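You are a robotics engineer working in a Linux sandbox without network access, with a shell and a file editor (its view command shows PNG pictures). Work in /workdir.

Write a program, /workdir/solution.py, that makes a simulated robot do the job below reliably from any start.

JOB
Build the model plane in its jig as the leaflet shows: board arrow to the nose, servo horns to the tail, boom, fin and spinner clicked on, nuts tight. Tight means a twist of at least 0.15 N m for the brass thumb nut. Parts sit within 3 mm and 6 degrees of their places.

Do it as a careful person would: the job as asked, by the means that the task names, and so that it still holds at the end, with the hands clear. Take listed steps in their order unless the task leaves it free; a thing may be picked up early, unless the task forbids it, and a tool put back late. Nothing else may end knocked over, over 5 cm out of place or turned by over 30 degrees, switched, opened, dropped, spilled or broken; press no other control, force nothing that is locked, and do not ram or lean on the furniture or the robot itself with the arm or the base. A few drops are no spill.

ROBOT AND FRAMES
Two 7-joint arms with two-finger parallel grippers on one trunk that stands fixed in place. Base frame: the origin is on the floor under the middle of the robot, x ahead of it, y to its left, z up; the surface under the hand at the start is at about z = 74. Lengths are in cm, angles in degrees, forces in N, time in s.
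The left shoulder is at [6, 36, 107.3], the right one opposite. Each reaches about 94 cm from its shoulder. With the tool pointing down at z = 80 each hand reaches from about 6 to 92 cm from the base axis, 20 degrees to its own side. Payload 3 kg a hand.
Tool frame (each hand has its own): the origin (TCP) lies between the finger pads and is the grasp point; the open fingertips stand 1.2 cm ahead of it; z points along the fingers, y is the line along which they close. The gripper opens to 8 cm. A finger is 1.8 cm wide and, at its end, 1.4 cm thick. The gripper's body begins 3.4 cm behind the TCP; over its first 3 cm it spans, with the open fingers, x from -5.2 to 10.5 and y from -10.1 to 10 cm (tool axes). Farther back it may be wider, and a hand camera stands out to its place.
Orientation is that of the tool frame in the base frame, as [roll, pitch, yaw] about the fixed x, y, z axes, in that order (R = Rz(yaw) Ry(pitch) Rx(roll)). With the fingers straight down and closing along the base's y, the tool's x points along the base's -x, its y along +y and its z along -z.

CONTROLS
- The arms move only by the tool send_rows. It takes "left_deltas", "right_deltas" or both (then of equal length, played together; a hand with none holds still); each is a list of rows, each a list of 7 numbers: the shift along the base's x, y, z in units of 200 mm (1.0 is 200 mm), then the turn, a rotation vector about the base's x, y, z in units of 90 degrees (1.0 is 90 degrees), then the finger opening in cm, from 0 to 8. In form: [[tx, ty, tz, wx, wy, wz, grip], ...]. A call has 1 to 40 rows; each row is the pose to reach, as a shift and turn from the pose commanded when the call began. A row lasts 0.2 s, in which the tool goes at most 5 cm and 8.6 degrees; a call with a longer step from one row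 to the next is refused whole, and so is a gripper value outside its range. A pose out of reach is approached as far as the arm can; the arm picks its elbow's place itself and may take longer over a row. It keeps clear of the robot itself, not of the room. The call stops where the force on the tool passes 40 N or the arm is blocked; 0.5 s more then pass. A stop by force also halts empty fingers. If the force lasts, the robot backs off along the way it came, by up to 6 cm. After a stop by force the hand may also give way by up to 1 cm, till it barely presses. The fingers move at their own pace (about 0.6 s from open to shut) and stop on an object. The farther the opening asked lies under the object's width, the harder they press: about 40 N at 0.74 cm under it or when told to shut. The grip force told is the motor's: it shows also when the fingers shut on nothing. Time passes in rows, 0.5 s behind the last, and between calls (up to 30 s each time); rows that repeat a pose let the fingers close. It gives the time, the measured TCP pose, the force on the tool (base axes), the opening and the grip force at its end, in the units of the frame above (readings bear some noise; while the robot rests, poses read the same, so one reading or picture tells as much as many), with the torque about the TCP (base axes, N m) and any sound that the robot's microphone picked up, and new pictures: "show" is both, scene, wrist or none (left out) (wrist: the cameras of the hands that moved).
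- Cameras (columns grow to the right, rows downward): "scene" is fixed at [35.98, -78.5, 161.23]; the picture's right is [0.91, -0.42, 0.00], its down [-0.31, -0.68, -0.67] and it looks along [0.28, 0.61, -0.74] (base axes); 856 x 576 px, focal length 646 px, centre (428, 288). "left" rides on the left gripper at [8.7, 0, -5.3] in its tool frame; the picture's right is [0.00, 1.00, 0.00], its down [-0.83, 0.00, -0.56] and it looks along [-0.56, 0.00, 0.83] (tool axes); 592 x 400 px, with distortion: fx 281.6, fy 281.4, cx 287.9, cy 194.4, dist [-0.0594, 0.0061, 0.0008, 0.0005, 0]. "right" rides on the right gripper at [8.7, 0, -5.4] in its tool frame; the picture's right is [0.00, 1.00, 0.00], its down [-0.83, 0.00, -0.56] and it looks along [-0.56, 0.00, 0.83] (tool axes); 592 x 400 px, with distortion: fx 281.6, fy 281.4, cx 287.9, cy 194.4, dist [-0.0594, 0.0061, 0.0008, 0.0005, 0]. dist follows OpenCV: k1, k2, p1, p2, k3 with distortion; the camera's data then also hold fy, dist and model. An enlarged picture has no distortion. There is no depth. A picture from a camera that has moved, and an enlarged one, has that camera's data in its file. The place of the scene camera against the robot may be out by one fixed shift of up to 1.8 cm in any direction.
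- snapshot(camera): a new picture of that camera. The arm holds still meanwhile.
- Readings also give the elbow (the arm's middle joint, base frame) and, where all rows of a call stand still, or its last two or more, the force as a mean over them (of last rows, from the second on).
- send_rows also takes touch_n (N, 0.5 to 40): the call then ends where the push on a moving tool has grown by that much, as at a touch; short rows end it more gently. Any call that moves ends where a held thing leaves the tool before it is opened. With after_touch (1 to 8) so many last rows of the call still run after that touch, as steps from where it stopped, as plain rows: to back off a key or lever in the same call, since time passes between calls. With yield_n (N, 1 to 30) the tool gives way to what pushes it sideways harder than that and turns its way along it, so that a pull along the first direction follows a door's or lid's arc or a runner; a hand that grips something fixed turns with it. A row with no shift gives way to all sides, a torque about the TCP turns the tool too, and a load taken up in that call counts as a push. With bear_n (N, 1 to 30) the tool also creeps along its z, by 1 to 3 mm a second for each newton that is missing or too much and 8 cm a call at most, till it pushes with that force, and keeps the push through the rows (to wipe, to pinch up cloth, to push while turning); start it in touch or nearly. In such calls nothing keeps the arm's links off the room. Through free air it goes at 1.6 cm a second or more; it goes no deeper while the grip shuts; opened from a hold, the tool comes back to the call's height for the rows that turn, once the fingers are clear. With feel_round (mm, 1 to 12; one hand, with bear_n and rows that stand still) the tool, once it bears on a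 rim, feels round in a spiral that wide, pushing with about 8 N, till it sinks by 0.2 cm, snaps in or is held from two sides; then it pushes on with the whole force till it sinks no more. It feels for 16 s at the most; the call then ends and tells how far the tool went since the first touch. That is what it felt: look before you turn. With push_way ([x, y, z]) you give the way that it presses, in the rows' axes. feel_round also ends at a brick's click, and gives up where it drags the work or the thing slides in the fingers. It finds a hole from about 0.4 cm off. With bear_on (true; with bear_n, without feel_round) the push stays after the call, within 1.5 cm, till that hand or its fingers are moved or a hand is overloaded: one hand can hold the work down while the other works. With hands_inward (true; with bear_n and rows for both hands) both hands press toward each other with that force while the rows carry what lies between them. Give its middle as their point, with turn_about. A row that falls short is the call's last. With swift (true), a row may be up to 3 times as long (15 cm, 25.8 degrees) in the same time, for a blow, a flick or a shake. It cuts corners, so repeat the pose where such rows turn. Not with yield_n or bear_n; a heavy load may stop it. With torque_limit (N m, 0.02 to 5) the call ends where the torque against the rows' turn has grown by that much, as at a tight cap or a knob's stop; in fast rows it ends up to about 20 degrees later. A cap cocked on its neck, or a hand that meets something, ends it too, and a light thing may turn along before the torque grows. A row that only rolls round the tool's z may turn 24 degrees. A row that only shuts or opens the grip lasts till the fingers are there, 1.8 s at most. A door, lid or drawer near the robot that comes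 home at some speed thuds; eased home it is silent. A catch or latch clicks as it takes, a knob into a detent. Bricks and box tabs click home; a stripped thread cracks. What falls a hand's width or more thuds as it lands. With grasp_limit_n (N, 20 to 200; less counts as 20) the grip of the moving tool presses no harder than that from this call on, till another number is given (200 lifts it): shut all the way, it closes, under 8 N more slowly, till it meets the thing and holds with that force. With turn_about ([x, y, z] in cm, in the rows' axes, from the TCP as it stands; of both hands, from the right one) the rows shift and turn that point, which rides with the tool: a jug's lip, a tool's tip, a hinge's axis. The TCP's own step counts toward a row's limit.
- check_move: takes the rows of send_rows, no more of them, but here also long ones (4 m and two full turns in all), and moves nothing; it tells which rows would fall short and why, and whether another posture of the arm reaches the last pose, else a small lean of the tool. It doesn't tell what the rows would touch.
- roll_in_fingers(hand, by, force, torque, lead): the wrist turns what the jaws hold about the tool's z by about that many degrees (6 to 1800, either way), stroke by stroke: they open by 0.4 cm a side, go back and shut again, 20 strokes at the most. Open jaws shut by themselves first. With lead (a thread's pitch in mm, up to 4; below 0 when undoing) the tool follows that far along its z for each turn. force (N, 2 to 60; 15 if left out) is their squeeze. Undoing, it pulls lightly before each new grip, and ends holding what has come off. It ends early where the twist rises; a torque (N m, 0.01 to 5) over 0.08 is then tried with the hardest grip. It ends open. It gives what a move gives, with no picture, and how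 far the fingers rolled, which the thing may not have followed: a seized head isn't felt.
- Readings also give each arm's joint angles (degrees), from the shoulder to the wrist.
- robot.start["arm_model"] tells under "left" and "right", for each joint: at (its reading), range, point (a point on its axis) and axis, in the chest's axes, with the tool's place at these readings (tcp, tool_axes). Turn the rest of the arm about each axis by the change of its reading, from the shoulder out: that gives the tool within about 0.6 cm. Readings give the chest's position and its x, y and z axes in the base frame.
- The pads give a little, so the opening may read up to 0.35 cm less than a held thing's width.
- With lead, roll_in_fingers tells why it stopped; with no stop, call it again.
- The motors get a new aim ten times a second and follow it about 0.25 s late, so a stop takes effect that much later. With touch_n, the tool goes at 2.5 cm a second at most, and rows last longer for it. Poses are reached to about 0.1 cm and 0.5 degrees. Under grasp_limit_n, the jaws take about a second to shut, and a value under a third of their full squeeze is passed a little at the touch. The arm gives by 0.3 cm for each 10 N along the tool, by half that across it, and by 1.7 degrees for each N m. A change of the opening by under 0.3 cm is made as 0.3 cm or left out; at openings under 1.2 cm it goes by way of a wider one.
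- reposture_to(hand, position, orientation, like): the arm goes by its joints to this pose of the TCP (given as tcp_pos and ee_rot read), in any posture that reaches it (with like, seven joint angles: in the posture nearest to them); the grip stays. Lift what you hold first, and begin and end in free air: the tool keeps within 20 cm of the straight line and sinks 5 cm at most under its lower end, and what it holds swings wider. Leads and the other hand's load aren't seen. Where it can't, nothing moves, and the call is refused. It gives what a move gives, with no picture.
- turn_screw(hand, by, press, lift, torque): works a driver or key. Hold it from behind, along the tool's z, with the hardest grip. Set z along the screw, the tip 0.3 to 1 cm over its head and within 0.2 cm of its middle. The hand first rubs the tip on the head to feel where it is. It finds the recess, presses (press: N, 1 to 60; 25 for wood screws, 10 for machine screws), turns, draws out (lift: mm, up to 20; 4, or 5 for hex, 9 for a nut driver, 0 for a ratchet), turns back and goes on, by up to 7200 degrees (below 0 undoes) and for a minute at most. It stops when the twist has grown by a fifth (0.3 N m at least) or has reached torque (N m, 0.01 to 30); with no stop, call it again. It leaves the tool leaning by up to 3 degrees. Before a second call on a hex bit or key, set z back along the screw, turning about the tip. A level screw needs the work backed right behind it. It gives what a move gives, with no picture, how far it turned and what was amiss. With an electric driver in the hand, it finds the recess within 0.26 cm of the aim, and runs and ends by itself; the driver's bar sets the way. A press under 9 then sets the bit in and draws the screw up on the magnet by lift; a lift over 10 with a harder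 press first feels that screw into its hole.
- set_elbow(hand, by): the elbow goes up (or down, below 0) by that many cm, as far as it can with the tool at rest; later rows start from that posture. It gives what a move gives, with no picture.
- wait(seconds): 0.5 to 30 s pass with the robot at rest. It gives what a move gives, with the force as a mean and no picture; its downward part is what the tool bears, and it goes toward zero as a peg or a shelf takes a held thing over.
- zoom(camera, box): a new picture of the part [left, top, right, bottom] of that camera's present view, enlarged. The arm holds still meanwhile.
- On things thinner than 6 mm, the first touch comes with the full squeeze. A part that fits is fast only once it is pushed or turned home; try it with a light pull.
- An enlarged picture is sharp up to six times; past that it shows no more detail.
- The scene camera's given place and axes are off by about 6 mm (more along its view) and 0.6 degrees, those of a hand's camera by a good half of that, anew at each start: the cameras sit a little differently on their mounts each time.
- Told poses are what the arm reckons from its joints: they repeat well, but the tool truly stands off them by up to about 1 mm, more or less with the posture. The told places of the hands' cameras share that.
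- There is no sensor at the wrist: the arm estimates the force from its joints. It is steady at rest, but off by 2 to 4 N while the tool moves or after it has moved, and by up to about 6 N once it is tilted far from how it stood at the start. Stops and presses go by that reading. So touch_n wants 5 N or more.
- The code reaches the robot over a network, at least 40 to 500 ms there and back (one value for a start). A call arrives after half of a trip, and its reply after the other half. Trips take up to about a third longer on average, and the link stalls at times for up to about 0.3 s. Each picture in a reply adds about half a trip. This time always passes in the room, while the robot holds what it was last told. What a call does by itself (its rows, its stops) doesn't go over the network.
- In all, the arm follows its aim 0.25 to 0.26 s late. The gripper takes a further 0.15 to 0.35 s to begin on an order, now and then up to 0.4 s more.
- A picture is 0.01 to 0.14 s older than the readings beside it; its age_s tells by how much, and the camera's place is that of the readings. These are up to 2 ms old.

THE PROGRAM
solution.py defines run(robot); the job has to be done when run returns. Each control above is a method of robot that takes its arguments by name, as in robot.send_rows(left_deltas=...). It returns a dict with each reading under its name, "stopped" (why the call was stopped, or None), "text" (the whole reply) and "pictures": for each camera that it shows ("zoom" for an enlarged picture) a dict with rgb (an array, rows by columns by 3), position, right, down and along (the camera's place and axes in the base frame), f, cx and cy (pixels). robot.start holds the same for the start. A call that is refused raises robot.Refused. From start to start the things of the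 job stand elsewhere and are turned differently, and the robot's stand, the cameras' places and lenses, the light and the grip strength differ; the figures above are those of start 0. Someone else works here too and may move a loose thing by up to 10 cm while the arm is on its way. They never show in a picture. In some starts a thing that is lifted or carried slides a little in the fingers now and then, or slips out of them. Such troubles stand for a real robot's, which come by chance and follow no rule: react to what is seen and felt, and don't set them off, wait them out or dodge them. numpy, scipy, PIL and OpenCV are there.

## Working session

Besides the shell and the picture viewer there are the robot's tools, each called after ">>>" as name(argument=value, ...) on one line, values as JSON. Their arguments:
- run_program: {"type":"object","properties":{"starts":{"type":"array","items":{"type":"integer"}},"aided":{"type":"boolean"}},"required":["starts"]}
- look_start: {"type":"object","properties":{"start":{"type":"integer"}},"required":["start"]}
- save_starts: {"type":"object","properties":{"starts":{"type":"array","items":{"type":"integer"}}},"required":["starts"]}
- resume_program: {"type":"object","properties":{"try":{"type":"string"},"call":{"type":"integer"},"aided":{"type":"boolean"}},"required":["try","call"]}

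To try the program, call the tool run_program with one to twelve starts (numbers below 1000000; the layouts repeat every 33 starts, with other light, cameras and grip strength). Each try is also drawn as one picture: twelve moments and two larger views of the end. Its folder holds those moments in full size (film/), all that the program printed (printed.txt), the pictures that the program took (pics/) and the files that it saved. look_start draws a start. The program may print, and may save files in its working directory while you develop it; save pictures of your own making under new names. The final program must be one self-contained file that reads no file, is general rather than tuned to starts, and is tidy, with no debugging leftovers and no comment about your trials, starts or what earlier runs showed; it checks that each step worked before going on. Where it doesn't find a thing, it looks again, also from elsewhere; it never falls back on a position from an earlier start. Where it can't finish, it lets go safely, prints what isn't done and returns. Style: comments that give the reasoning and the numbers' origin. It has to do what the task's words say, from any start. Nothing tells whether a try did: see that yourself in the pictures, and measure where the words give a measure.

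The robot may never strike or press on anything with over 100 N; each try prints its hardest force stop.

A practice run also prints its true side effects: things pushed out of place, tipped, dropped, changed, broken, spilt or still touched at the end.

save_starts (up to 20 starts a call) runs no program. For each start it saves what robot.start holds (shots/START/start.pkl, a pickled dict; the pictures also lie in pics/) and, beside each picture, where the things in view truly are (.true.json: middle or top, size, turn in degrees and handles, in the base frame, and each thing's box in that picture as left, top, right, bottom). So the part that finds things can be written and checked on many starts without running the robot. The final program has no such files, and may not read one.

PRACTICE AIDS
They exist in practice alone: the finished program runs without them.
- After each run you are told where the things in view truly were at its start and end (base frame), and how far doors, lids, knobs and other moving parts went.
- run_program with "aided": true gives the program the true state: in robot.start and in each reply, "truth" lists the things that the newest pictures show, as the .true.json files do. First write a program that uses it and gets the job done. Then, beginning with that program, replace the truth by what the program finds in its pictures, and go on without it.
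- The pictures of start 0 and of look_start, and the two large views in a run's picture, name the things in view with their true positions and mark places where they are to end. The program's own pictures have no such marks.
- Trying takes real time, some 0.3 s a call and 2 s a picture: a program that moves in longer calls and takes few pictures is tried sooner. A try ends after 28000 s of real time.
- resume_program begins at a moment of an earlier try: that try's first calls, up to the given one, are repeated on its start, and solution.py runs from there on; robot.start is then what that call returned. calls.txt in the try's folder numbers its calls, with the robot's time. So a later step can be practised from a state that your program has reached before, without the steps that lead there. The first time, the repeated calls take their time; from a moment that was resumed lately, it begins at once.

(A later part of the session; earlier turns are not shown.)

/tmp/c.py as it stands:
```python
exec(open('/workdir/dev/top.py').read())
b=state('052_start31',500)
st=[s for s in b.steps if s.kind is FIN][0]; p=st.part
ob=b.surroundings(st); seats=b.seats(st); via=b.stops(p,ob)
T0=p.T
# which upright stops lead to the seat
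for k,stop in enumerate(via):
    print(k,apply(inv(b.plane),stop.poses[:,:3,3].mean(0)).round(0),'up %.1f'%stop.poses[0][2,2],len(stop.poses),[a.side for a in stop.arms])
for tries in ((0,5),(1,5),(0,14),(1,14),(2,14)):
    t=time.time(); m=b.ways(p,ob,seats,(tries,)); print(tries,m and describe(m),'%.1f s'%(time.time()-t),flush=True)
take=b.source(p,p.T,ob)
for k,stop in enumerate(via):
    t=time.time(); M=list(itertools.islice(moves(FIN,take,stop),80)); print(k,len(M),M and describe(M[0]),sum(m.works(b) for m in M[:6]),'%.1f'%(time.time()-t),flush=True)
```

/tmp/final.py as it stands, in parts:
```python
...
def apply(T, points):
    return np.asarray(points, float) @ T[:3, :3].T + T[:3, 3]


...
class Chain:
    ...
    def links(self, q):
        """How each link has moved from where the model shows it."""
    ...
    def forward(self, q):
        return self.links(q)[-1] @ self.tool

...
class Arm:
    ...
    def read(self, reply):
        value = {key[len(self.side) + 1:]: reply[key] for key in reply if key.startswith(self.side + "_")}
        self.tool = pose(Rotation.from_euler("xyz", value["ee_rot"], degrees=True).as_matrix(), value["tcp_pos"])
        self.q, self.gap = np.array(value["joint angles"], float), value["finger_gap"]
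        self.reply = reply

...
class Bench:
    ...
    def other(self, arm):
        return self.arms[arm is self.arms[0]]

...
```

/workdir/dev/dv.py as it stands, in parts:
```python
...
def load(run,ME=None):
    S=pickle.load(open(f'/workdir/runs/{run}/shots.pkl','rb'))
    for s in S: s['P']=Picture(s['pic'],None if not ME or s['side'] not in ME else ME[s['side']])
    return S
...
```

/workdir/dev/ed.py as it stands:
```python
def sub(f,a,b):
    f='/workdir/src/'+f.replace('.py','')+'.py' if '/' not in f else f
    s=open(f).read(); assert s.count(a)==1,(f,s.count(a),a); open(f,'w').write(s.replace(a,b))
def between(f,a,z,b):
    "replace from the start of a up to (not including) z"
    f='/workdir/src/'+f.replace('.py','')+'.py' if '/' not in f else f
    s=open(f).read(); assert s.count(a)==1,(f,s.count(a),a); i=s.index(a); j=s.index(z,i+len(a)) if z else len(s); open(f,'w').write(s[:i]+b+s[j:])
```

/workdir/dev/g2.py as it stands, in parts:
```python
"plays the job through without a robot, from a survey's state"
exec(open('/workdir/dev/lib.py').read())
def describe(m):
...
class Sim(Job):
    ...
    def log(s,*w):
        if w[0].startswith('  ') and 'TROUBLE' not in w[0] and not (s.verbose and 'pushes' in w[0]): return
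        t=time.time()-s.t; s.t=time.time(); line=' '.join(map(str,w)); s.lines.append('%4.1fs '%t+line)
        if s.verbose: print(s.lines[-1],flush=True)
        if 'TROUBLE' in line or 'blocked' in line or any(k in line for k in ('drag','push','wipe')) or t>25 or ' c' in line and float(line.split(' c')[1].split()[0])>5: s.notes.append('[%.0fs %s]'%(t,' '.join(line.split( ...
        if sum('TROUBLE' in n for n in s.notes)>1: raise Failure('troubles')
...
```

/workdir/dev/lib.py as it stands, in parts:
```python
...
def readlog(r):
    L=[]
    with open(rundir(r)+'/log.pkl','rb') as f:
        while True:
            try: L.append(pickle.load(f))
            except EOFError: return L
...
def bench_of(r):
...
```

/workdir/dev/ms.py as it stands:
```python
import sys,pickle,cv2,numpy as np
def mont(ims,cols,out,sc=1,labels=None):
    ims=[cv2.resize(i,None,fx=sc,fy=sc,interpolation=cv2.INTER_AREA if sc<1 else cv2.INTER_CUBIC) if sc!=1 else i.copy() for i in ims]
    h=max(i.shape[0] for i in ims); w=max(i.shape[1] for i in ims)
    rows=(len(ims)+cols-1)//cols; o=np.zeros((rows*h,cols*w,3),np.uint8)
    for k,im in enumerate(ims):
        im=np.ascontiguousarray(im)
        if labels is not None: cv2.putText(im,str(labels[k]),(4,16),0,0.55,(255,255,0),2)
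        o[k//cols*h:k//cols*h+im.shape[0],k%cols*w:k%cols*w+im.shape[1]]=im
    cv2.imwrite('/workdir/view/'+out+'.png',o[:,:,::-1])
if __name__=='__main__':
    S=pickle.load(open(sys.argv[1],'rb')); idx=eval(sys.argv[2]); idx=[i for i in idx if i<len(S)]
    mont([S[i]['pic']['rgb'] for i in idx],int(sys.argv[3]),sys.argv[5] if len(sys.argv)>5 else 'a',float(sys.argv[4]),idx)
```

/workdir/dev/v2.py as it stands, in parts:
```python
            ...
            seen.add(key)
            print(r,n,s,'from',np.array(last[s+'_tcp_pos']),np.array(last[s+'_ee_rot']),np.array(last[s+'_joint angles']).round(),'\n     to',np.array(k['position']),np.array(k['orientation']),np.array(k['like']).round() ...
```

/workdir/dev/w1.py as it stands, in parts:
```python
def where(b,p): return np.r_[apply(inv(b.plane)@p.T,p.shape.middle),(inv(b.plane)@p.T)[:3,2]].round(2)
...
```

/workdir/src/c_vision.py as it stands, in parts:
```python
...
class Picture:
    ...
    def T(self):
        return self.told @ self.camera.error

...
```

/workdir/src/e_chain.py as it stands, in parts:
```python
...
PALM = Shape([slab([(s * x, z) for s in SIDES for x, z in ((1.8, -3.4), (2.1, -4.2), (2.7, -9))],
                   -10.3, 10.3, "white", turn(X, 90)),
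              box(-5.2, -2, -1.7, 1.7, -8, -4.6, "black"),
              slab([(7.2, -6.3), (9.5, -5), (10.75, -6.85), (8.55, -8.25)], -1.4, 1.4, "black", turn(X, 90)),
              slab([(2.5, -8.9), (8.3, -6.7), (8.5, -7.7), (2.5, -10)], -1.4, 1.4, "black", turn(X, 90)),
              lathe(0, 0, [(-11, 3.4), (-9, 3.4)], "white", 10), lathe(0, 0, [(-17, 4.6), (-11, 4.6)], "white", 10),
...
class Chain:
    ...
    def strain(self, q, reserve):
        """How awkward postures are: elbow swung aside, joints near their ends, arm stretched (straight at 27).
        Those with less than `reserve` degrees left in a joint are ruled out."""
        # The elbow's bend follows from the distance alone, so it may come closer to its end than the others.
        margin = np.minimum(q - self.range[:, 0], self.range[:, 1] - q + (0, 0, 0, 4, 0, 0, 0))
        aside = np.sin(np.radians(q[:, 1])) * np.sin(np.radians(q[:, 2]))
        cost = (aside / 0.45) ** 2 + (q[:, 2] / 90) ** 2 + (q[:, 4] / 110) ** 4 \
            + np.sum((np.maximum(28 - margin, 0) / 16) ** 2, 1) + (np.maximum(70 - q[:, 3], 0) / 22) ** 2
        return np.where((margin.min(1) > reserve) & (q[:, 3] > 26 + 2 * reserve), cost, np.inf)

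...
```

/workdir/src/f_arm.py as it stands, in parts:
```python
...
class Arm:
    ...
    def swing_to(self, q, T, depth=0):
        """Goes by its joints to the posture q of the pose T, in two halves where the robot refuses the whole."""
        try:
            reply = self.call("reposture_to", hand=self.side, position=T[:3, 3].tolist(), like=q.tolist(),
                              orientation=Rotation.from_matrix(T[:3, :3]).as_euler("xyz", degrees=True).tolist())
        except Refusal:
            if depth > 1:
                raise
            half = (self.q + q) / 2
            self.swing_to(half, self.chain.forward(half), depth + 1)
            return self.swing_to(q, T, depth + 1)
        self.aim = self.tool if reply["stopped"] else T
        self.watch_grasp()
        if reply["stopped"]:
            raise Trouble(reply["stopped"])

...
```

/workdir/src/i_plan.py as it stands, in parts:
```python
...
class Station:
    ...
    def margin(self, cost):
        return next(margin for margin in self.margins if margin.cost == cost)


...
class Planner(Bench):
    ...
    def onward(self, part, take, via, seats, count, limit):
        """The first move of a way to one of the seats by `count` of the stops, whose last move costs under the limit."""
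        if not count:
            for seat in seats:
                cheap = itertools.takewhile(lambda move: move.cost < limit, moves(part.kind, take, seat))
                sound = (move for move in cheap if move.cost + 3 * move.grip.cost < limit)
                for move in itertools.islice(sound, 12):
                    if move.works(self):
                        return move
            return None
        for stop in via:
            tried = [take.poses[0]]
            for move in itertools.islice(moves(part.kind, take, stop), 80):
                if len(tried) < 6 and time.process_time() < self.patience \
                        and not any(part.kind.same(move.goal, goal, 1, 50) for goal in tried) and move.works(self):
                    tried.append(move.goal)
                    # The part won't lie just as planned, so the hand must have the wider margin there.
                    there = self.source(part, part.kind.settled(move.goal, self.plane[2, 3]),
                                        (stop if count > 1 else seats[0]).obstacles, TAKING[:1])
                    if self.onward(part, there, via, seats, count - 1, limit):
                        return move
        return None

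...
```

```bash
cd /workdir; cat > /tmp/d.py <<'E'
exec(open('/workdir/dev/lib.py').read())
out=[];ref=[]
dirs=sorted(glob.glob('/workdir/runs/04[5-9]*/log.pkl')+glob.glob('/workdir/runs/05*/log.pkl'))
t=time.time()
for f in dirs:
    if time.time()-t>45: break
    try: L=readlog(os.path.dirname(f))
    except Exception as e: continue
    last=None
    for e in L:
        if e[0]=='call' and 'right_joint angles' in e[3]:
            if last is not None and e[1]=='reposture_to':
                s=e[2]['hand']; out.append((s,last[s+'_joint angles'],e[3][s+'_joint angles'],e[2]['like']))
            last=e[3]
        if e[0]=='refused' and e[1]=='reposture_to' and last: s=e[2]['hand']; ref.append((f.split('/')[-2],s,last[s+'_joint angles'],e[2]['like'],e[3][:40]))
pickle.dump((out,ref),open('/tmp/q.pkl','wb')); print(len(dirs),f,len(out),len(ref))
for r in ref: print(r[0],r[1],np.round(r[2]),np.round(r[3]),r[4])
for s,a,b,l in out:
    if min(a[5],b[5])<14: print(s,np.round(a),np.round(b),np.round(np.abs(np.subtract(b,l)).max()))
E
python /tmp/d.py
```

```text
19 /workdir/runs/052_start31/log.pkl 2489 45
047_start176 left [ 85.  28. -15. 108. 115.   4.  71.] [  11.   52.    0.   60.   10.  117. -168.] it found no way there; nothing moved
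047_start176 left [ 85.  28. -15. 108. 115.   4.  71.] [ 48.  40.  -7.  84.  62.  61. -48.] it found no way there; nothing moved
047_start177 left [-102.   10.   74.  150.  -44.   55. -203.] [-27.  20.   2. 134. -64.  70. -27.] it found no way there; nothing moved
047_start179 right [ 12.  22.   2. 141.  53.  48.  22.] [   2.   19.    2.  120.   63.   58. -129.] it found no way there; nothing moved
047_start179 right [ 48.  11. -21. 136. 124.  11.  50.] [   2.   19.    2.  120.   63.   58. -129.] it found no way there; nothing moved
047_start179 right [  7.  20.   0. 125.  54.  52.  47.] [   2.   19.    2.  120.   63.   58. -129.] it found no way there; nothing moved
047_start179 right [  3.  16.   8. 131.  74.  33.  57.] [   2.   19.    2.  120.   63.   58. -129.] it found no way there; nothing moved
047_start179 right [  9.  17.   5. 130.  81.  28.  58.] [   2.   19.    2.  120.   63.   58. -129.] it found no way there; nothing moved
047_start180 left [ 55.  23. -27. 146.  40.  17.  92.] [-14. -16.  35. 146.  12.  48. 112.] it found no way there; nothing moved
047_start182 right [ 13.  19.   2. 148.  61.  44.  19.] [  -3.   25.    2.  110.   58.   63. -128.] it found no way there; nothing moved
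047_start184 right [  22.   23.   -5.  162.  -16.  -25. -179.] [  37.  -18.  -17.  168.   -5.   10. -188.] it found no way there; nothing moved
047_start185 right [  0.   1.   7. 151.  81.  48.  37.] [   6.   21.    3.  120.   57.   48. -124.] it found no way there; nothing moved
047_start185 right [  7.  18.   5. 150.  58.  44.  18.] [  -2.   19.    1.  120.   60.   61. -131.] it found no way there; nothing moved
047_start204 right [  16.   16.  -22.  132. -145.    4. -202.] [ 1. 40.  0. 92.  1. 94.  1.] it found no way there; nothing moved
047_start204 right [  16.   16.  -22.  132. -145.    4. -202.] [   8.   28.  -11.  112.  -72.   49. -101.] it found no way there; nothing moved
047_start236 left [ 115.   45. -109.  144.   48.   64.   96.] [ 28.  33.  -0.  83.   0.  64. -62.] it found no way there; nothing moved
047_start236 right [  9.  20.   4. 145.  58.  45.  21.] [  -3.   25.    2.  110.   58.   63. -128.] it found no way there; nothing moved
047_start236 right [  -7.   30.   40.  142. -141.   17.  -57.] [ -49.  -11.   81.  142. -126.  -18.  -55.] it found no way there; nothing moved
047_start236 right [ -49.  -12.   80.  143. -122.  -18.  -59.] [  7.  20.  -0. 112.  27.  48.  79.] it found no way there; nothing moved
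047_start236 right [ -49.  -12.   80.  143. -122.  -18.  -59.] [-21.   4.  40. 128. -48.  15.  10.] it found no way there; nothing moved
047_start236 right [ -49.  -12.   80.  143. -122.  -18.  -59.] [-35.  -4.  60. 135. -85.  -2. -25.] it found no way there; nothing moved
047_start236 right [ -49.  -12.   80.  143. -122.  -18.  -59.] [  -5.   21.   39.  144. -130.   11.  -61.] it found no way there; nothing moved
047_start236 right [  -5.   29.   39.  142. -142.   18.  -53.] [ -46.  -11.   78.  143. -126.  -16.  -53.] it found no way there; nothing moved
047_start236 right [ -45.  -12.   77.  144. -121.  -17.  -59.] [  7.  20.  -0. 112.  27.  48.  79.] it found no way there; nothing moved
047_start236 right [ -45.  -12.   77.  144. -121.  -17.  -59.] [-19.   4.  38. 128. -47.  16.  10.] it found no way there; nothing moved
047_start236 right [ -45.  -12.   77.  144. -121.  -17.  -59.] [-32.  -4.  58. 136. -84.  -0. -24.] it found no way there; nothing moved
047_start236 right [ -45.  -12.   77.  144. -121.  -17.  -59.] [  52.   18.   -5.  161.    5.  -24. -177.] it found no way there; nothing moved
047_start236 right [ -45.  -12.   77.  144. -121.  -17.  -59.] [   3.    3.   36.  152.  -58.  -21. -118.] it found no way there; nothing moved
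047_start237 right [  16.   16.  -22.  133. -145.    4. -202.] [ 1. 40. -0. 93.  1. 94.  1.] it found no way there; nothing moved
047_start237 right [  16.   16.  -22.  133. -145.    4. -202.] [   9.   28.  -11.  113.  -72.   49. -100.] it found no way there; nothing moved
047_start237 right [ 11.  24.   4. 138.  41.  51.  20.] [   3.   19.    2.  120.   63.   58. -129.] it found no way there; nothing moved
052_start28 right [  36.   10.  -41.  147.  136.   15. -140.] [ 43.  29.   1. 113.  30.  77.  26.] it found no way there; nothing moved
052_start31 left [  -9.   61.   16.   67.  -14.   24. -184.] [ 21.  32.  -0. 105.  45.  41.  76.] it found no way there; nothing moved
052_start31 right [  22.   31.  -41.  117. -140.   -6. -193.] [ 21.  12.  -3. 142. 129.  25.  30.] it found no way there; nothing moved
052_start31 right [  22.   31.  -41.  117. -140.   -6. -193.] [ 22.  21. -22. 130.  -5.   9. -82.] it found no way there; nothing moved
052_start31 right [  22.   31.  -41.  117. -140.   -6. -193.] [  22.   26.  -31.  123.  -72.    2. -137.] it found no way there; nothing moved
052_start31 right [  22.   31.  -41.  117. -140.   -6. -193.] [ 12.  33. -18. 138.  27. -23.   7.] it found no way there; nothing moved
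052_start31 right [  22.   31.  -41.  117. -140.   -6. -193.] [ 17.  32. -29. 128. -56. -15. -93.] it found no way there; nothing moved
052_start31 right [  22.   31.  -41.  117. -140.   -6. -193.] [  20.   31.  -35.  123.  -98.  -10. -143.] it found no way there; nothing moved
052_start31 right [  21.   30.  -40.  118. -139.   -6. -195.] [ 21.  12.  -3. 142. 129.  25.  30.] it found no way there; nothing moved
052_start31 right [  21.   30.  -40.  118. -139.   -6. -195.] [ 21.  21. -21. 130.  -5.  10. -83.] it found no way there; nothing moved
052_start31 right [  21.   30.  -40.  118. -139.   -6. -195.] [  21.   25.  -31.  124.  -72.    2. -139.] it found no way there; nothing moved
052_start31 right [  21.   30.  -40.  118. -139.   -6. -195.] [ 12.  33. -18. 139.  26. -23.   7.] it found no way there; nothing moved
052_start31 right [  21.   30.  -40.  118. -139.   -6. -195.] [ 16.  31. -29. 128. -56. -14. -94.] it found no way there; nothing moved
052_start31 right [  21.   30.  -40.  118. -139.   -6. -195.] [  19.   31.  -34.  123.  -97.  -10. -144.] it found no way there; nothing moved
left [  2. -55.   0. 156.  -0.  78.   2.] [ -8.  37.  39. 145. -56. -19. -68.] 3.0
left [ 18.  38.  27. 144. -37. -29. -73.] [  2. -55.  -0. 156.   0.  78.   2.] 0.0
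right [-31. -53.   0. 156.   0.  78. -31.] [  34.    6.  -29.  161.   13.   14. -142.] 2.0
right [  25.   16.  -15.  158.   34.    8. -155.] [   8.  -12.   -6.  162.   -2.   30. -128.] 1.0
right [ 46.  21.   1. 146.  -1.  13.  42.] [ 45.  -0.   2. 148.   0.  32.  41.] 1.0
left [  -1.   15.   12.  156.  -19.   10. -148.] [   3.   -1.   13.  158.   -0.   23. -162.] 1.0
right [-31. -53.   0. 155.   0.  78. -31.] [ 43.  28.  -3. 123. -82.  14. -71.] 1.0
right [ 43.  28.  -3. 123. -82.  13. -70.] [-31. -53.   0. 156.   0.  78. -31.] 1.0
right [  58.   21.    2.  146.   -4.   13. -175.] [  54.    0.    7.  147.   -0.   32. -178.] 3.0
left [ -7.  21.  -5. 145.   8.  14.  91.] [ -4.   7. -10. 147.   3.  26.  95.] 3.0
left [ 92.  49. -26. 101. 144.  17.  51.] [ 85.  28. -15. 108. 115.   4.  71.] 3.0
left [ 85.  28. -15. 108. 115.   4.  71.] [65. 34. -9. 96. 88. 31. 12.] 2.0
left [ -26.   22.   43.  158.  -69.   16. -174.] [ 56.  17.  -0. 152.   1.  11.  75.] 1.0
left [ 57.  16.  -0. 152.   1.  12.  76.] [  2. -55.   0. 156.   0.  79.   2.] 0.0
right [ 57.  20.   1. 147.  -1.  12.  84.] [ 57.   6.   2. 149.  -0.  25.  83.] 1.0
right [ 57.  21.   1. 147.  -2.  13.  85.] [ 56.   6.   2. 149.  -1.  26.  84.] 1.0
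left [ 48.   0.   2. 157.   0.  23.  90.] [ 48.  15.   2. 155.  -2.  10.  92.] 2.0
left [ 48.  14.   2. 155.  -2.  10.  92.] [  2. -55.  -0. 156.   0.  78.   2.] 0.0
left [  2. -55.   0. 156.   0.  78.   2.] [ 68.  23. -35. 147.  39.  -2.   5.] 2.0
left [ 85.  19. -57. 146.  28.   8.  11.] [113.  16. -88. 147.  18.  16.  18.] 1.0
left [ 22.   1.  -7. 150.  14.  21. -40.] [ 19.  15.  -1. 148.  28.  10. -52.] 3.0
left [ 19.  19.  -0. 145.  32.   8. -55.] [ 18.   2.  -3. 148.  12.  21. -38.] 1.0
left [ 20.  22.   0. 120.  16.  39. -98.] [  6.   8.   1. 149.  -4.  12.   6.] 2.0
left [  6.   8.   1. 149.  -4.  12.   6.] [  7.  16.   0. 148.  -5.   6.   7.] 3.0
left [  8.  24.  -1. 144.  -5.   1.   8.] [  7.   3.   1. 147.  -2.  19.   5.] 1.0
left [  2. -55.   0. 156.   0.  78.   2.] [ 26.   2. -36. 167.   6.  12. -41.] 7.0
left [ 14.  14. -15. 162.  43.   5. -69.] [ -6.  -9.  -6. 168.  -2.  21. -36.] 1.0
right [-31. -53.   0. 155.   0.  78. -31.] [ 23.  26.  13. 136. -18.  -1.   0.] 4.0
right [ 24.  29.  13. 132. -18.   1.   0.] [ 19.  22.  19. 134. -12.   6.  -4.] 1.0
right [ 19.  22.  19. 134. -12.   6.  -4.] [  27.   22.    2.  120.   11.   56. -158.] 3.0
left [ 41.  16. -14. 158.  31.   8. -56.] [ 35.  -4. -16. 162.  -3.  22. -31.] 4.0
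left [ 51.  15.   0. 131.   3.  25. -11.] [ 50.  30.   2. 128.   4.  11. -12.] 2.0
left [ 50.  30.   2. 130.   3.  11. -12.] [  2. -55.  -0. 156.   0.  78.   2.] 0.0
right [ 21.  16.   2. 130.  61.  21. -94.] [ 30.  34.  -0. 109.   1.   7.  -2.] 1.0
right [ 30.  34.  -1. 113.   1.   2.  -1.] [ 30.  31.  -1. 114.   1.   4.  -1.] 0.0
right [ 30.  31.  -1. 114.   1.   4.  -1.] [ -7.  21.   0. 118.   0.  42. -71.] 0.0
left [ 11.  19.   1. 150.  -2.  11. -73.] [  9.  -3.   4. 152.   0.  31. -75.] 2.0
left [  2. -55.   0. 156.   0.  78.   2.] [  61.   14.  -25.  161.   31.  -12. -173.] 8.0
left [  41.   24.   -9.  156.   23.  -18. -169.] [  29.   -4.  -13.  158.  -48.    8. -116.] 8.0
left [  29.   -4.  -13.  158.  -48.    8. -116.] [ 12.  26.  -1. 110. -25.  51. -62.] 1.0
right [  13.   18.    2.  149.   -3.   13. -122.] [  11.   -2.    5.  150.    0.   32. -125.] 3.0
left [   5.   16.   16.  158.  -35.    8. -132.] [  10.   -4.   20.  162.    4.   22. -161.] 6.0
left [ -25.   18.    6.  154.  -14.    9. -130.] [ -22.   -6.    7.  156.    1.   30. -141.] 2.0
right [ 17.   5.   7. 130.  15.  48.  71.] [ -2.  22.  15. 145. -34.  -5.   8.] 2.0
right [ -2.  22.  15. 145. -33.  -6.   7.] [ 17.   4.   5. 130.  -0.  58.   0.] 5.0
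right [ 18.   5.   5. 130.  16.  48.  71.] [ -1.  22.  14. 145. -34.  -6.   9.] 2.0
right [ -2.  22.  14. 145. -34.  -6.   8.] [ 21.   4.   1. 130.  -0.  58.   0.] 1.0
right [ 48.  13. -21. 135. 126.  12.  50.] [ 48.  11. -21. 136. 124.  11.  50.] 1.0
right [ 48.  11. -21. 136. 124.  11.  50.] [ 27.  15. -11. 128.  94.  35. -40.] 2.0
left [ 24.  14.  -2. 120. -75.  24. -97.] [ -4.   9.  -4. 126. -98.   3. -95.] 1.0
left [ -4.   9.  -4. 126. -98.   3. -95.] [  2. -55.   0. 156.   0.  79.   2.] 1.0
right [ 31.   1.   3. 142.  39.  16.   2.] [ 28.   4.  -4. 144. -29.   4. -40.] 3.0
right [ 28.   4.  -4. 144. -29.   4. -40.] [  29.   20.   -5.  135.  -28.  -14. -119.] 15.0
right [  29.   20.   -5.  135.  -28.  -14. -119.] [  51.   18.  -25.  130.   27.  -10. -174.] 9.0
right [  51.   18.  -25.  130.   27.  -10. -174.] [ -49.   16.   37.  134.  -55.  -12. -134.] 1.0
right [ -49.   16.   37.  134.  -55.  -12. -134.] [-26. -10.   0. 148.  -0.  55.   0.] 0.0
left [ 20. -14. -10. 164.  -5.  30. 111.] [ 42.   3. -30. 164.   5.  14. 104.] 12.0
left [ 33.  14. -14. 161.  29.   7.  87.] [ 21.  -6. -11. 164.  -3.  21. 110.] 4.0
right [ 62.  24. -19. 120. -42.  22.  86.] [ 64.  36. -22. 117. -46.  14.  95.] 0.0
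left [  2. -55.  -0. 156.  -0.  78.   2.] [  -9.   66.   24.   74.  -28.    6. -184.] 2.0
left [  -8.   52.   13.  104.  -33.  -13. -173.] [  2. -55.   0. 156.   0.  78.   2.] 0.0
right [ 46.  20.   2. 150.  -4.  11. -51.] [ 44.   4.   4. 152.  -1.  24. -53.] 2.0
right [-31. -53.   0. 155.   0.  78. -31.] [-16.  40.  -1. 120.  11. -17.  -5.] 1.0
right [-16.  48.  -1. 110.  10. -14.  -5.] [-10.  22.  -9. 117.   5.   6.  -1.] 1.0
right [-10.  22.  -9. 117.   5.   6.  -1.] [ 48.  27.   2.  94.   3. 106.   5.] 2.0
left [ 57.   4.   1. 152.  -0.  25.  88.] [ 57.  18.   1. 150.  -2.  12.  90.] 2.0
left [ 57.  17.   1. 150.  -1.  13.  90.] [  2. -55.   0. 156.   0.  78.   2.] 0.0
left [  2. -55.   0. 156.   0.  78.   2.] [ 22.  27.  14. 135. -17.  -0.  -1.] 1.0
left [ 19.  25.  18. 132. -15.   6.  -3.] [ 20.  23.  18. 132. -10.   6.  -6.] 0.0
left [ 20.  23.  18. 132. -10.   6.  -6.] [  34.   22.    4.  122.   20.   50. -138.] 2.0
right [  8.  19.   1. 149.  -2.  11. -45.] [  7.   4.   2. 152.  -1.  24. -46.] 1.0
left [  43.   17.    5.  121.    3.   72. -174.] [ -2.  16.  -3. 140.   7.  -6.  -4.] 5.0
left [ -2.  16.  -3. 140.   7.  -6.  -4.] [ -6.  30.   1. 137.   6. -17.  -4.] 4.0
left [ -4.  27.  -1. 132.   6. -10.  -4.] [  0.  14.  -6. 134.   5.   2.  -3.] 2.0
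left [  0.  14.  -6. 134.   5.   2.  -3.] [ 68.  21.   2. 120. -92.  49. -47.] 2.0
left [  15.   20.   -0.  148.   -1.   12. -142.] [  14.   -1.    1.  150.   -0.   32. -142.] 2.0
left [ 23.  25. -14. 112.   7.  44.  96.] [ 60.  50.   4.  81.  17.  14. -28.] 2.0
left [ 60.  50.   4.  81.  17.  14. -28.] [ 60.  61.   6.  76.  19.   9. -31.] 0.0
right [ 29.  19.   1. 151.  -1.  10.   5.] [ 28.  -4.   2. 153.   0.  31.   4.] 1.0
right [  13.   11.   26.  161.  -28.   11. -155.] [  24.   -5.   23.  163.    5.   22. -179.] 2.0
right [-30. -53.  -0. 156.  -0.  78. -30.] [ 25.  28.  18. 144. -22. -18.  -9.] 4.0
right [ 29.  34.  15. 138. -20. -18. -11.] [  3.  20.  42. 142. -25.  -3.  -5.] 5.0
right [  3.  20.  42. 142. -25.  -3.  -5.] [ 60.  19.   1. 129. -72.  66. -36.] 2.0
left [ 17.  21.   0. 145.  -1.  14. -59.] [ 16.   1.   2. 146.  -0.  32. -60.] 1.0
left [ 51.  24.   2. 127. -60.  57. -35.] [  25.   18.    6.  152.  -18.  -10. -176.] 3.0
left [  31.   28.    1.  146.  -17.  -14. -176.] [  35.   -2.    3.  151.   13.   11. -200.] 4.0
left [  35.   -2.    3.  151.   13.   11. -200.] [ 27.  22.  -1. 107. -20.  61. -52.] 1.0
right [-22.  14.  -5. 155.   5.  11.   0.] [-20.  -7.  -8. 156.  -2.  31.   5.] 4.0
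left [  51.   -9.    1.  151.    0.   38. -148.] [  53.   17.   -0.  151.    1.   12. -148.] 1.0
left [  52.   16.    0.  151.   -0.   13. -147.] [  2. -55.   0. 156.   0.  78.   2.] 0.0
right [ -14.   22.    2.  114.   50.   72. -128.] [  37.  -22.  -20.  170.  -10.   14. -186.] 2.0
right [  37.  -22.  -20.  170.  -10.   14. -186.] [  20.   10.   -7.  167.  -28.  -15. -172.] 7.0
right [  22.   23.   -5.  162.  -16.  -25. -179.] [  31.    2.  -12.  165.  -11.   -7. -184.] 1.0
right [  31.    2.  -12.  165.  -11.   -7. -184.] [  37.  -18.  -17.  168.   -7.   10. -187.] 1.0
right [  37.  -18.  -17.  168.   -7.   10. -187.] [  2.  12.  -3. 124.  15.  45.  79.] 0.0
left [ -20.   16.    1.  151.   -1.   13. -146.] [ -20.    3.    2.  153.   -0.   24. -146.] 1.0
left [ 32.  18.   2. 134. -35.  17.  75.] [ 36.  24.  -2. 132. -40.  13.  80.] 3.0
left [ 37.  22. -24. 146. -56.  -6.  80.] [  2. -55.   0. 156.  -0.  78.   2.] 0.0
right [  44.   17.  -11.  156.   23.    8. -150.] [  38.   -9.  -10.  159.   -3.   30. -131.] 4.0
left [ 34.  20.   0. 146.  -0.  14.  78.] [ 34.   6.   1. 148.   0.  26.  77.] 0.0
right [  44.   -9.  -13.  167.    1.   25. -140.] [  57.   11.  -18.  163.   34.   11. -164.] 4.0
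right [  58.    9.  -20.  164.   28.   12. -160.] [-31. -53.   0. 156.   0.  78. -30.] 0.0
right [ 51.  20.   2. 149.  -3.  11.  11.] [ 49.  -2.   4. 151.   0.  32.   8.] 3.0
left [  2. -55.   0. 156.   0.  79.   2.] [  14.   26.   -8.  143.   10.  -19. -177.] 1.0
left [  12.   33.   -7.  136.    6.  -18. -175.] [  31.   11.  -28.  140.    3.    0. -173.] 6.0
left [  31.   11.  -28.  140.    3.    0. -173.] [ 37.  44.  -0.  72. -24.  84. -47.] 0.0
right [-31. -53.   0. 156.   0.  78. -30.] [ 23.  23.  -0. 130. -70.  13. -89.] 1.0
right [ 20.  20. -10. 134. -74.   4. -94.] [-31. -53.   0. 155.   0.  78. -30.] 0.0
left [ 25.   5. -29. 172. -39.  10. -24.] [ 44. -49. -46. 171. -45.  66. -21.] 0.0
right [  54.   18.    2.  150.   -3.   12. -102.] [  54.   -3.    2.  151.   -0.   32. -104.] 1.0
left [ -9.  20.  -2. 147.   3.  13.  73.] [ -8.  -1.  -4. 149.   0.  32.  75.] 2.0
left [ -6.  -5.  29. 163.   7.  21. -41.] [-14.   6.  32. 162. -12.  14. -27.] 2.0
left [ -2.  16.  15. 159. -34.   7. -10.] [ 51.  19.   1. 148.  -0.  14.  72.] 1.0
left [ 46.  -5.   6. 143.  18.  46.  69.] [ 13.  34.  -7. 119.  27.  -2. -17.] 2.0
left [ 13.  39.  -8. 111.  25.   1. -15.] [ 21.  22. -18. 114.  12.  16.  -4.] 0.0
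right [-31. -53.   0. 155.   0.  78. -31.] [   3.   18.   -6.  139. -150.   14. -197.] 1.0
right [   2.   26.   -6.  130. -152.   14. -194.] [  16.   16.  -22.  132. -145.    4. -202.] 1.0
right [  16.   16.  -22.  132. -145.    4. -202.] [  14.   22.  -18.  122. -108.   26. -151.] 1.0
right [ 27.  21.   0. 146.  -0.  13. -30.] [ 26.   0.   1. 148.   0.  32. -30.] 3.0
left [  2. -55.   0. 156.   0.  79.   2.] [  15.   23.  -10.  139.   11.   -2. -179.] 1.0
left [  11.   30.   -7.  134.    9.   -3. -178.] [  18.   15.  -14.  136.    3.   10. -173.] 1.0
left [  18.   15.  -14.  136.    3.   10. -173.] [ 34.  42.   1.  80. -18.  70. -48.] 0.0
right [ 46.  21.   0. 146.  -1.  13.  88.] [ 46.  -0.   1. 148.  -0.  32.  87.] 1.0
right [  44.   16.    0.  146.    0.   21. -176.] [ -10.   19.   44.  148. -137.   12.  -54.] 1.0
right [  -7.   30.   40.  142. -141.   17.  -57.] [ -27.    9.   60.  142. -133.   -1.  -56.] 1.0
right [ -27.    9.   60.  142. -133.   -1.  -56.] [ -49.  -12.   80.  143. -122.  -18.  -59.] 4.0
right [ -49.  -12.   80.  143. -122.  -18.  -59.] [ -25.    4.   58.  143. -126.   -4.  -60.] 2.0
right [ -25.    4.   58.  143. -126.   -4.  -60.] [  -5.   21.   39.  144. -130.   11.  -62.] 0.0
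right [ 43.  -8.   0. 147. -17.  45. -69.] [  -5.   18.   39.  147. -134.   10.  -57.] 1.0
right [  -5.   29.   39.  142. -142.   18.  -53.] [ -24.    8.   58.  142. -134.    1.  -53.] 1.0
right [ -24.    8.   58.  142. -134.    1.  -53.] [ -45.  -12.   77.  144. -121.  -17.  -59.] 5.0
right [ -45.  -12.   77.  144. -121.  -17.  -59.] [-19.  -4.  55. 148. -90. -18. -88.] 2.0
right [-19.  -4.  55. 148. -90. -18. -88.] [   2.    3.   38.  153.  -58.  -20. -118.] 1.0
right [   2.    3.   38.  153.  -58.  -20. -118.] [  53.   18.   -6.  161.    4.  -25. -176.] 1.0
right [  53.   24.   -6.  160.    3.  -30. -174.] [ 45.  -9.  -1. 146.   0.  56.  -0.] 1.0
right [ 46.   3.  -2. 154.   2.  20. -18.] [ 45.  18.   0. 152.   5.   7. -20.] 2.0
right [ 45.  14.   0. 153.   4.  10. -19.] [ 46.  18.   1. 135.  -6.  44.  -9.] 1.0
left [ 39.   5. -42. 173. -37.   9. -26.] [ 24. -49. -20. 170. -24.  66. -38.] 0.0
left [-12.  18.   1. 148.  -1.  14. -82.] [-12.  -1.   1. 150.   0.  32. -83.] 1.0
left [  44.   -5.  -24.  164.   -6.   21. -132.] [  56.    5.  -31.  163.   13.   13. -146.] 4.0
left [  42.   16.  -12.  159.   34.    6. -162.] [  49.   19.    3.  148.   -3.   14. -166.] 3.0
left [  48.   18.    3.  148.   -4.   13. -165.] [  47.   12.    5.  150.   -3.   18. -166.] 5.0
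left [  49.   20.    3.  148.   -4.   12. -165.] [  45.   -1.    7.  150.    0.   32. -168.] 5.0
right [-31. -53.   0. 155.   0.  78. -30.] [ 45.  20.  -4. 136. 114.  14.  40.] 2.0
right [ 66.  22.  -8. 137. 152.  12.  18.] [-31. -53.   0. 156.   0.  78. -31.] 0.0
left [ 46.  -6.   5. 144.  18.  46.  68.] [ 14.  34.  -7. 119.  31.  -3. -20.] 1.0
left [ 13.  34.  -7. 119.  29.  -3. -19.] [ 15.  32.  -9. 120.  29.  -2. -18.] 1.0
left [ 15.  32.  -9. 120.  29.  -2. -18.] [  12.   31.   -9.  122.    5.   -3. -176.] 6.0
left [  12.   31.   -9.  122.    5.   -3. -176.] [  10.   38.   -7.  120.    4.   -7. -174.] 7.0
left [  10.   38.   -7.  120.    4.   -7. -174.] [  11.   31.   -9.  123.    2.   -3. -174.] 1.0
left [  11.   31.   -9.  123.    2.   -3. -174.] [ 15.  32.  -9. 120.  26.  -1. -16.] 3.0
left [ 15.  32.  -9. 120.  26.  -1. -16.] [ 13.  34.  -7. 119.  26.  -3. -16.] 4.0
left [ 13.  39.  -8. 112.  24.  -0. -15.] [ 20.  22. -18. 114.  12.  15.  -4.] 1.0
right [-31. -53.   0. 155.   0.  78. -30.] [   2.   18.   -6.  139. -150.   14. -197.] 1.0
right [   1.   26.   -5.  130. -152.   14. -194.] [  16.   16.  -22.  133. -145.    4. -202.] 1.0
right [  16.   16.  -22.  133. -145.    4. -202.] [  14.   22.  -18.  123. -108.   26. -151.] 1.0
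left [ -0.  19.  -1. 147.   1.  13. -54.] [ -0.  -1.  -1. 149.  -0.  32. -53.] 1.0
left [ 43.  -1.   4. 154.  -4.  18.  12.] [ 47.  20.  -3. 150. -20.  -1.  25.] 3.0
left [ 47.  19.  -3. 152. -20.  -1.  25.] [  2. -55.   0. 156.  -0.  78.   2.] 0.0
right [19. 42.  6. 82. -6. 56.  7.] [ 32.  -2.   9. 159.  31.   3. -35.] 2.0
right [ 32.  -2.   9. 159.  31.   3. -35.] [ 18.  14.  15. 158.  -2. -12. -11.] 13.0
right [ 25.  23.  10. 153.   2. -15. -13.] [ 31.  -6.   7. 156.  14.  11. -20.] 1.0
right [ 31.  -6.   7. 156.  14.  11. -20.] [ -3.  31.   3. 107.  75.  75.  44.] 1.0
right [  -5.   28.    6.  110.   58.   60. -129.] [  33.   33.  -25.  135.   36.   -9. -174.] 8.0
right [  28.   40.  -23.  129.   33.   -9. -171.] [  51.   28.  -48.  134.   26.    5. -166.] 0.0
right [  51.   28.  -48.  134.   26.    5. -166.] [  8.  22.  -1. 112.  28.  48.  78.] 1.0
left [ 19.  17.  -0. 150.  -0.  14.  69.] [ 19.   4.  -0. 151.  -0.  25.  69.] 0.0
right [  44.   -8.    8.  158.    2.   30. -190.] [  42.   15.    7.  156.  -10.    9. -181.] 0.0
right [  41.   14.    8.  156.  -11.   10. -181.] [ 41.  35.  -4. 112. -52.  18.  83.] 2.0
left [ -0.  17.   1. 151.  -0.  12.  11.] [ -0.  -3.   1. 152.   0.  31.  11.] 0.0
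right [-30. -53.   0. 155.   0.  78. -30.] [  14.   28.  -28.  125. -143.    4. -191.] 3.0
right [   9.   36.  -25.  116. -144.    2. -189.] [  22.   31.  -41.  117. -140.   -6. -193.] 1.0
right [  11.   34.  -26.  119. -145.    4. -187.] [-12.  11.  -3. 121.   1.  61.  -0.] 3.0
right [-16.  12.   0. 122. -16.  50. -71.] [  12.   28.  -27.  125. -141.    4. -193.] 1.0
right [   7.   35.  -24.  116. -144.    3. -190.] [  21.   30.  -40.  118. -139.   -6. -195.] 1.0
right [   8.   34.  -23.  120. -145.    4. -189.] [-12.  11.  -3. 121.   1.  60.  -0.] 3.0
```

```bash
cd /workdir; cat > /tmp/e.py <<'E'
exec(open('/workdir/dev/lib.py').read())
out,ref=pickle.load(open('/tmp/q.pkl','rb'))
b=bench_of('052_start31'); C={a.side:a.chain for a in b.arms}
def feat(s,a,c):
    ch=C[s]; Q=np.linspace(a,c,15); T=np.array([ch.forward(q) for q in Q]); P=T[:,:3,3]
    sink=min(P[0,2],P[-1,2])-P[:,2].min(); d=P[-1]-P[0]; u=np.clip((P-P[0])@d/(d@d+1e-9),0,1); dev=np.linalg.norm(P-P[0]-u[:,None]*d,axis=1).max()
    g=[];low=[];tr=[]
    for q,t in zip(Q,T):
        L=ch.links(q); e,w=(apply(L[k],ch.points[k]) for k in (3,4)); pts=apply(t,PALM.points[PALM.points[:,2]>-12]); v=w-e; u=np.clip((pts-e)@v/(v@v),0,1); g.append(np.linalg.norm(pts-e-u[:,None]*v,axis=1).min())
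        low.append(apply(t,PALM.points)[:,2].min()); tr.append(np.linalg.norm(pts[:,:2],axis=1).min())
    return np.array([sink,dev,min(g),min(low[0],low[-1])-min(low),min(tr),np.degrees(np.arccos(-T[:,2,2])).max()])
seen=set()
for r in ref:
    k=tuple(np.round(np.r_[r[2],r[3]]/8))
    if k in seen: continue
    seen.add(k); print(r[0],r[1][0],np.round(r[2])[4:],np.round(r[3])[4:],feat(r[1],r[2],r[3]).round(1))
F=np.array([feat(s,a,c) for s,a,c,l in out if np.abs(np.subtract(a,c)).max()>60 or min(a[5],c[5])<14])
print(len(F)); print(np.percentile(F,[0,1,5,50,95,99,100],axis=0))
E
time python /tmp/e.py
```

```text
047_start176 l [115.   4.  71.] [  10.  117. -168.] [ 0.9 14.1  9.5  0.  29.6 53. ]
047_start176 l [115.   4.  71.] [ 62.  61. -48.] [ 0.   5.9  9.5  0.2 29.6 53.2]
047_start177 l [ -44.   55. -203.] [-64.  70. -27.] [ 1.6  1.6 10.6  4.3 56.7 60. ]
047_start179 r [53. 48. 22.] [  63.   58. -129.] [ 0.   1.6  9.5  0.3 41.8 50. ]
047_start179 r [124.  11.  50.] [  63.   58. -129.] [ 0.   3.8  9.5  2.6 43.9 50.2]
047_start179 r [54. 52. 47.] [  63.   58. -129.] [ 0.   0.1  9.5  2.6 52.6 50. ]
047_start179 r [74. 33. 57.] [  63.   58. -129.] [ 0.   0.6  9.5  3.1 53.4 50. ]
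047_start179 r [81. 28. 58.] [  63.   58. -129.] [ 0.   1.1  9.5  3.1 52.8 50. ]
047_start180 l [40. 17. 92.] [ 12.  48. 112.] [ 0.   4.9  9.5  0.  39.1 13.7]
047_start182 r [61. 44. 19.] [  58.   63. -128.] [ 0.   2.9  9.5  0.7 39.  50. ]
047_start184 r [ -16.  -25. -179.] [  -5.   10. -188.] [ 0.   2.  10.6  0.  35.4 20. ]
047_start185 r [81. 48. 37.] [  57.   48. -124.] [ 0.   0.5  9.5  2.6 42.  50.3]
047_start185 r [58. 44. 18.] [  60.   61. -131.] [ 0.   2.2  9.5  0.6 39.5 50. ]
047_start204 r [-145.    4. -202.] [ 1. 94.  1.] [ 0.3 17.2  9.5  0.6 55.4 56.2]
047_start204 r [-145.    4. -202.] [ -72.   49. -101.] [ 0.   3.9  9.5  0.7 55.4 56.2]
047_start236 l [48. 64. 96.] [  0.  64. -62.] [12.4 12.5  9.5 15.5 46.1 20.4]
047_start236 r [58. 45. 21.] [  58.   63. -128.] [ 0.   2.5  9.5  0.6 41.1 50. ]
047_start236 r [-141.   17.  -57.] [-126.  -18.  -55.] [ 0.   2.8  9.7  0.  24.9 34.1]
047_start236 r [-122.  -18.  -59.] [27. 48. 79.] [ 0.  16.4  9.6  0.  25.  47. ]
047_start236 r [-122.  -18.  -59.] [-48.  15.  10.] [ 0.   7.2  9.6  0.  25.  47. ]
047_start236 r [-122.  -18.  -59.] [-85.  -2. -25.] [ 0.   2.   9.6  0.  25.  46.5]
047_start236 r [-122.  -18.  -59.] [-130.   11.  -61.] [ 0.   2.1  9.6  0.  25.  32.9]
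047_start236 r [-121.  -17.  -59.] [27. 48. 79.] [ 0.  15.8  9.7  0.  25.2 46.5]
047_start236 r [-121.  -17.  -59.] [-47.  16.  10.] [ 0.   7.   9.7  0.  25.2 46.5]
047_start236 r [-121.  -17.  -59.] [-84.  -0. -24.] [ 0.   2.   9.7  0.  25.2 46.2]
047_start236 r [-121.  -17.  -59.] [   5.  -24. -177.] [ 0.  10.8  9.5  0.  23.  40.6]
047_start236 r [-121.  -17.  -59.] [ -58.  -21. -118.] [ 0.   1.8  9.5  0.  23.  40.6]
047_start237 r [-145.    4. -202.] [ 1. 94.  1.] [ 0.4 17.1  9.5  0.6 55.4 56.2]
047_start237 r [-145.    4. -202.] [ -72.   49. -100.] [ 0.   3.9  9.5  0.7 55.4 56.2]
047_start237 r [41. 51. 20.] [  63.   58. -129.] [ 0.   1.5  9.5  0.2 41.3 50. ]
052_start28 r [ 136.   15. -140.] [30. 77. 26.] [ 0.  15.8  9.5  2.2 31.9 46. ]
052_start31 l [ -14.   24. -184.] [45. 41. 76.] [ 0.1  2.9  9.5  2.7 57.1 30. ]
052_start31 r [-140.   -6. -193.] [129.  25.  30.] [ 0.3 11.2  9.5  1.1 43.8 46. ]
052_start31 r [-140.   -6. -193.] [ -5.   9. -82.] [ 0.   2.3  9.5  0.8 63.  37.7]
052_start31 r [-140.   -6. -193.] [ -72.    2. -137.] [ 0.   0.9 10.5  0.9 64.4 37.7]
052_start31 r [-140.   -6. -193.] [ 27. -23.   7.] [ 0.  12.2  9.5  0.  61.5 36.5]
052_start31 r [-140.   -6. -193.] [-56. -15. -93.] [ 0.3  2.1  9.5  2.5 61.5 36.4]
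052_start31 r [-140.   -6. -193.] [ -98.  -10. -143.] [ 0.   0.6 10.6  0.  61.7 36.4]
1404
[[ 0.    0.    8.67  0.    6.36  0.06]
 [ 0.    0.02  9.35  0.   18.21  0.12]
 [ 0.    0.05  9.45  0.   22.92  0.2 ]
 [ 0.    4.05  9.92  0.   46.58 12.42]
 [ 0.72 17.32 10.57  1.36 67.06 50.09]
 [ 3.5  20.88 10.65  3.64 78.72 60.59]
 [11.52 24.23 10.73 14.41 85.18 90.17]]
real	0m4.109s
user	0m4.065s
sys	0m0.048s
```

```bash
cd /workdir; grep -n "class Part" -A32 src/d_kinds.py; grep -n "def same" -B1 -A12 src/d_kinds.py; sed -n 258,265p src/i_plan.py; grep -n "SPACER = " -A2 src/d_kinds.py; grep -n "def leaflet_steps" -A24 src/d_kinds.py
cat > /tmp/f.py <<'E'
exec(open('/workdir/dev/ed.py').read())
sub('e_chain','''        aside = np.sin(np.radians(q[:, 1]))''','''        # With the wrist rolled over, joint 6 is kept above zero: from beyond, the robot often finds no way back.
        margin[:, 5] = np.where(np.abs(q[:, 4]) > 100, np.minimum(margin[:, 5], q[:, 5]), margin[:, 5])
        aside = np.sin(np.radians(q[:, 1]))''')
sub('i_plan','''        for stop in via:
            tried = [take.poses[0]]
''','''        for stop in via:
            # A move that leaves the part lying on the same side is only worth it before one that turns it over.
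            alike = [other for other in via if other.poses[0][2, :3] @ take.poses[0][2, :3] > 0.99]
            tried, further = [take.poses[0]], [other for other in via if stop not in alike or other not in alike]
''')
sub('i_plan','''self.onward(part, there, via, seats, count - 1, limit)''','''self.onward(part, there, further, seats, count - 1, limit)''')
E
python /tmp/f.py; sed -i 's/^for k,stop in enumerate(via):$/for k,stop in enumerate(via[:0]):/' /tmp/c.py; python /tmp/c.py
```

```text
126:class Part:
127-    """One piece of the kit.  T is its pose (None while unknown), `in_hand` its pose in the tool that holds it.
128-    `pushes` counts how often it was let go in its place without being home."""
129-
130-    def __init__(self, kind):
131-        self.kind, self.shape = kind, kind.shape
132-        self.T, self.in_hand, self.last_seen, self.pushes, self.mounted = None, None, None, 0, False
133-
134-    @property
135-    def level(self):
136-        """The height of what it lies on."""
137-        return apply(self.T, self.shape.points)[:, 2].min()
138-
139-    @property
140-    def rolls(self):
141-        return self.kind.round and abs(self.T[2, 2]) < 0.7
142-
143-    def lose(self, near):
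144-        self.T, self.in_hand, self.last_seen, self.pushes = None, None, near, 0
145-
146-
147-class Step:
148-    """One part's place, as a pose in the frame of what it goes on: an earlier step's part, or else the fuselage.
149-
150-    It comes in against `out` (in that frame) and is guided over the last `lead` cm.  `fix` is how it is made fast.
151-    What goes on `level` doesn't drop the last of the way by itself.
152-    """
153-
154-    def __init__(self, kind, place, lead, on=None, out=Z, fix=None):
155-        self.kind, self.place, self.lead, self.on, self.out, self.fix = kind, place, lead, on, np.array(out), fix
156-        self.part, self.level = None, on is not None and on.kind is MOTOR
157-
158-
27-
28:    def same(self, A, B, cm, degrees):
29-        """Whether two poses of it agree that well."""
30-        slant = np.degrees(np.arccos(np.clip(A[:3, 2] @ B[:3, 2], -1, 1)))
31-        return np.linalg.norm(apply(A, self.shape.middle) - apply(B, self.shape.middle)) < cm \
32-            and (slant if self.round else min(angle_between(A @ S, B) for S in self.alike)) < degrees
33-
34-    def nearest(self, T, to):
35-        """Of the poses that look like T, the one that is turned most like `to`."""
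36-        return min((T @ S for S in self.alike), key=lambda A: angle_between(A, to))
37-
38-    def levelled(self, T):
39-        """The same pose, but of a round part on its side with its y axis level."""
40-        if self.round and abs(T[2, 2]) < 0.7:
                           (21 - np.degrees(np.arccos(min(abs(along), 1)))) / 15)
        self.cost += abs(sideways) + abs(deeper - 0.3)
        return tcp

    def engage(self):
        self.arm.rows([self.arm.aim] * 2, 0, grasp_limit_n=20)


97:SPACER = Kind("spacer", spacer_shape(), "blue", [UP, FRONT], [site(1, (0, 0), (-0.6, 0.6), (0.05, 1.25))], 24)
98-BOARD = Kind("board", board_shape(), "mint", [UP, OVER],
99-             [site(1, (-1.1, 1.1), (-2.5, 2.5), (0, 1.1)),
159:def leaflet_steps():
160-    """The steps in the leaflet's order.  Heights are sums of the parts' own; leads are those of pegs and pockets."""
161-    boom = Step(BOOM, shift(-15.21, 0, PAD_TOP), 1.63, fix="click")
162-    motor = Step(MOTOR, shift(13.09, 0, SHAFT_Z) @ turn(Y, 90), 3.1)
163-    return [*[Step(SERVO, shift(-5.8, 1.7 * s, FLOOR), 1.0) for s in SIDES],
164-            Step(RECEIVER, shift(-10.4, 0, FLOOR), 0.6), Step(BATTERY, shift(9.2, 0, FLOOR), 0.8),
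165-            *[Step(SPACER, shift(1.8 * s, 1.8 * t, FLOOR), 2.4) for s in SIDES for t in SIDES],
166-            Step(BOARD, shift(0, 0, FLOOR + 1.3), 1.1), boom,
167-            Step(TAILPLANE, shift(-13.6, 0, 1.4), 2.4, boom), Step(FIN, shift(-13.6, 0, 2.6), 1.2, boom, fix="click"),
168-            *[Step(wing, shift(2.8, 5.5 * s, PAD_TOP), 4.84) for wing, s in zip(WINGS, (1, -1))],
169-            Step(BRIDGE, shift(4.0, 0, PAD_TOP + 3.0), 1.84),
170-            *[Step(NUT, shift(4.0, 5.5 * s, PAD_TOP + 3.79), 1.05, fix="thread") for s in SIDES], motor,
171-            Step(PROPELLER, shift(0, 0, 3.35), 2.13, motor), Step(SPINNER, shift(0, 0, 4.35), 1.13, motor, fix="click")]
(0, 5) None 0.1 s
(1, 5) None 9.2 s
(0, 14) None 0.1 s
(1, 14) None 9.2 s
(2, 14) None 11.2 s
```

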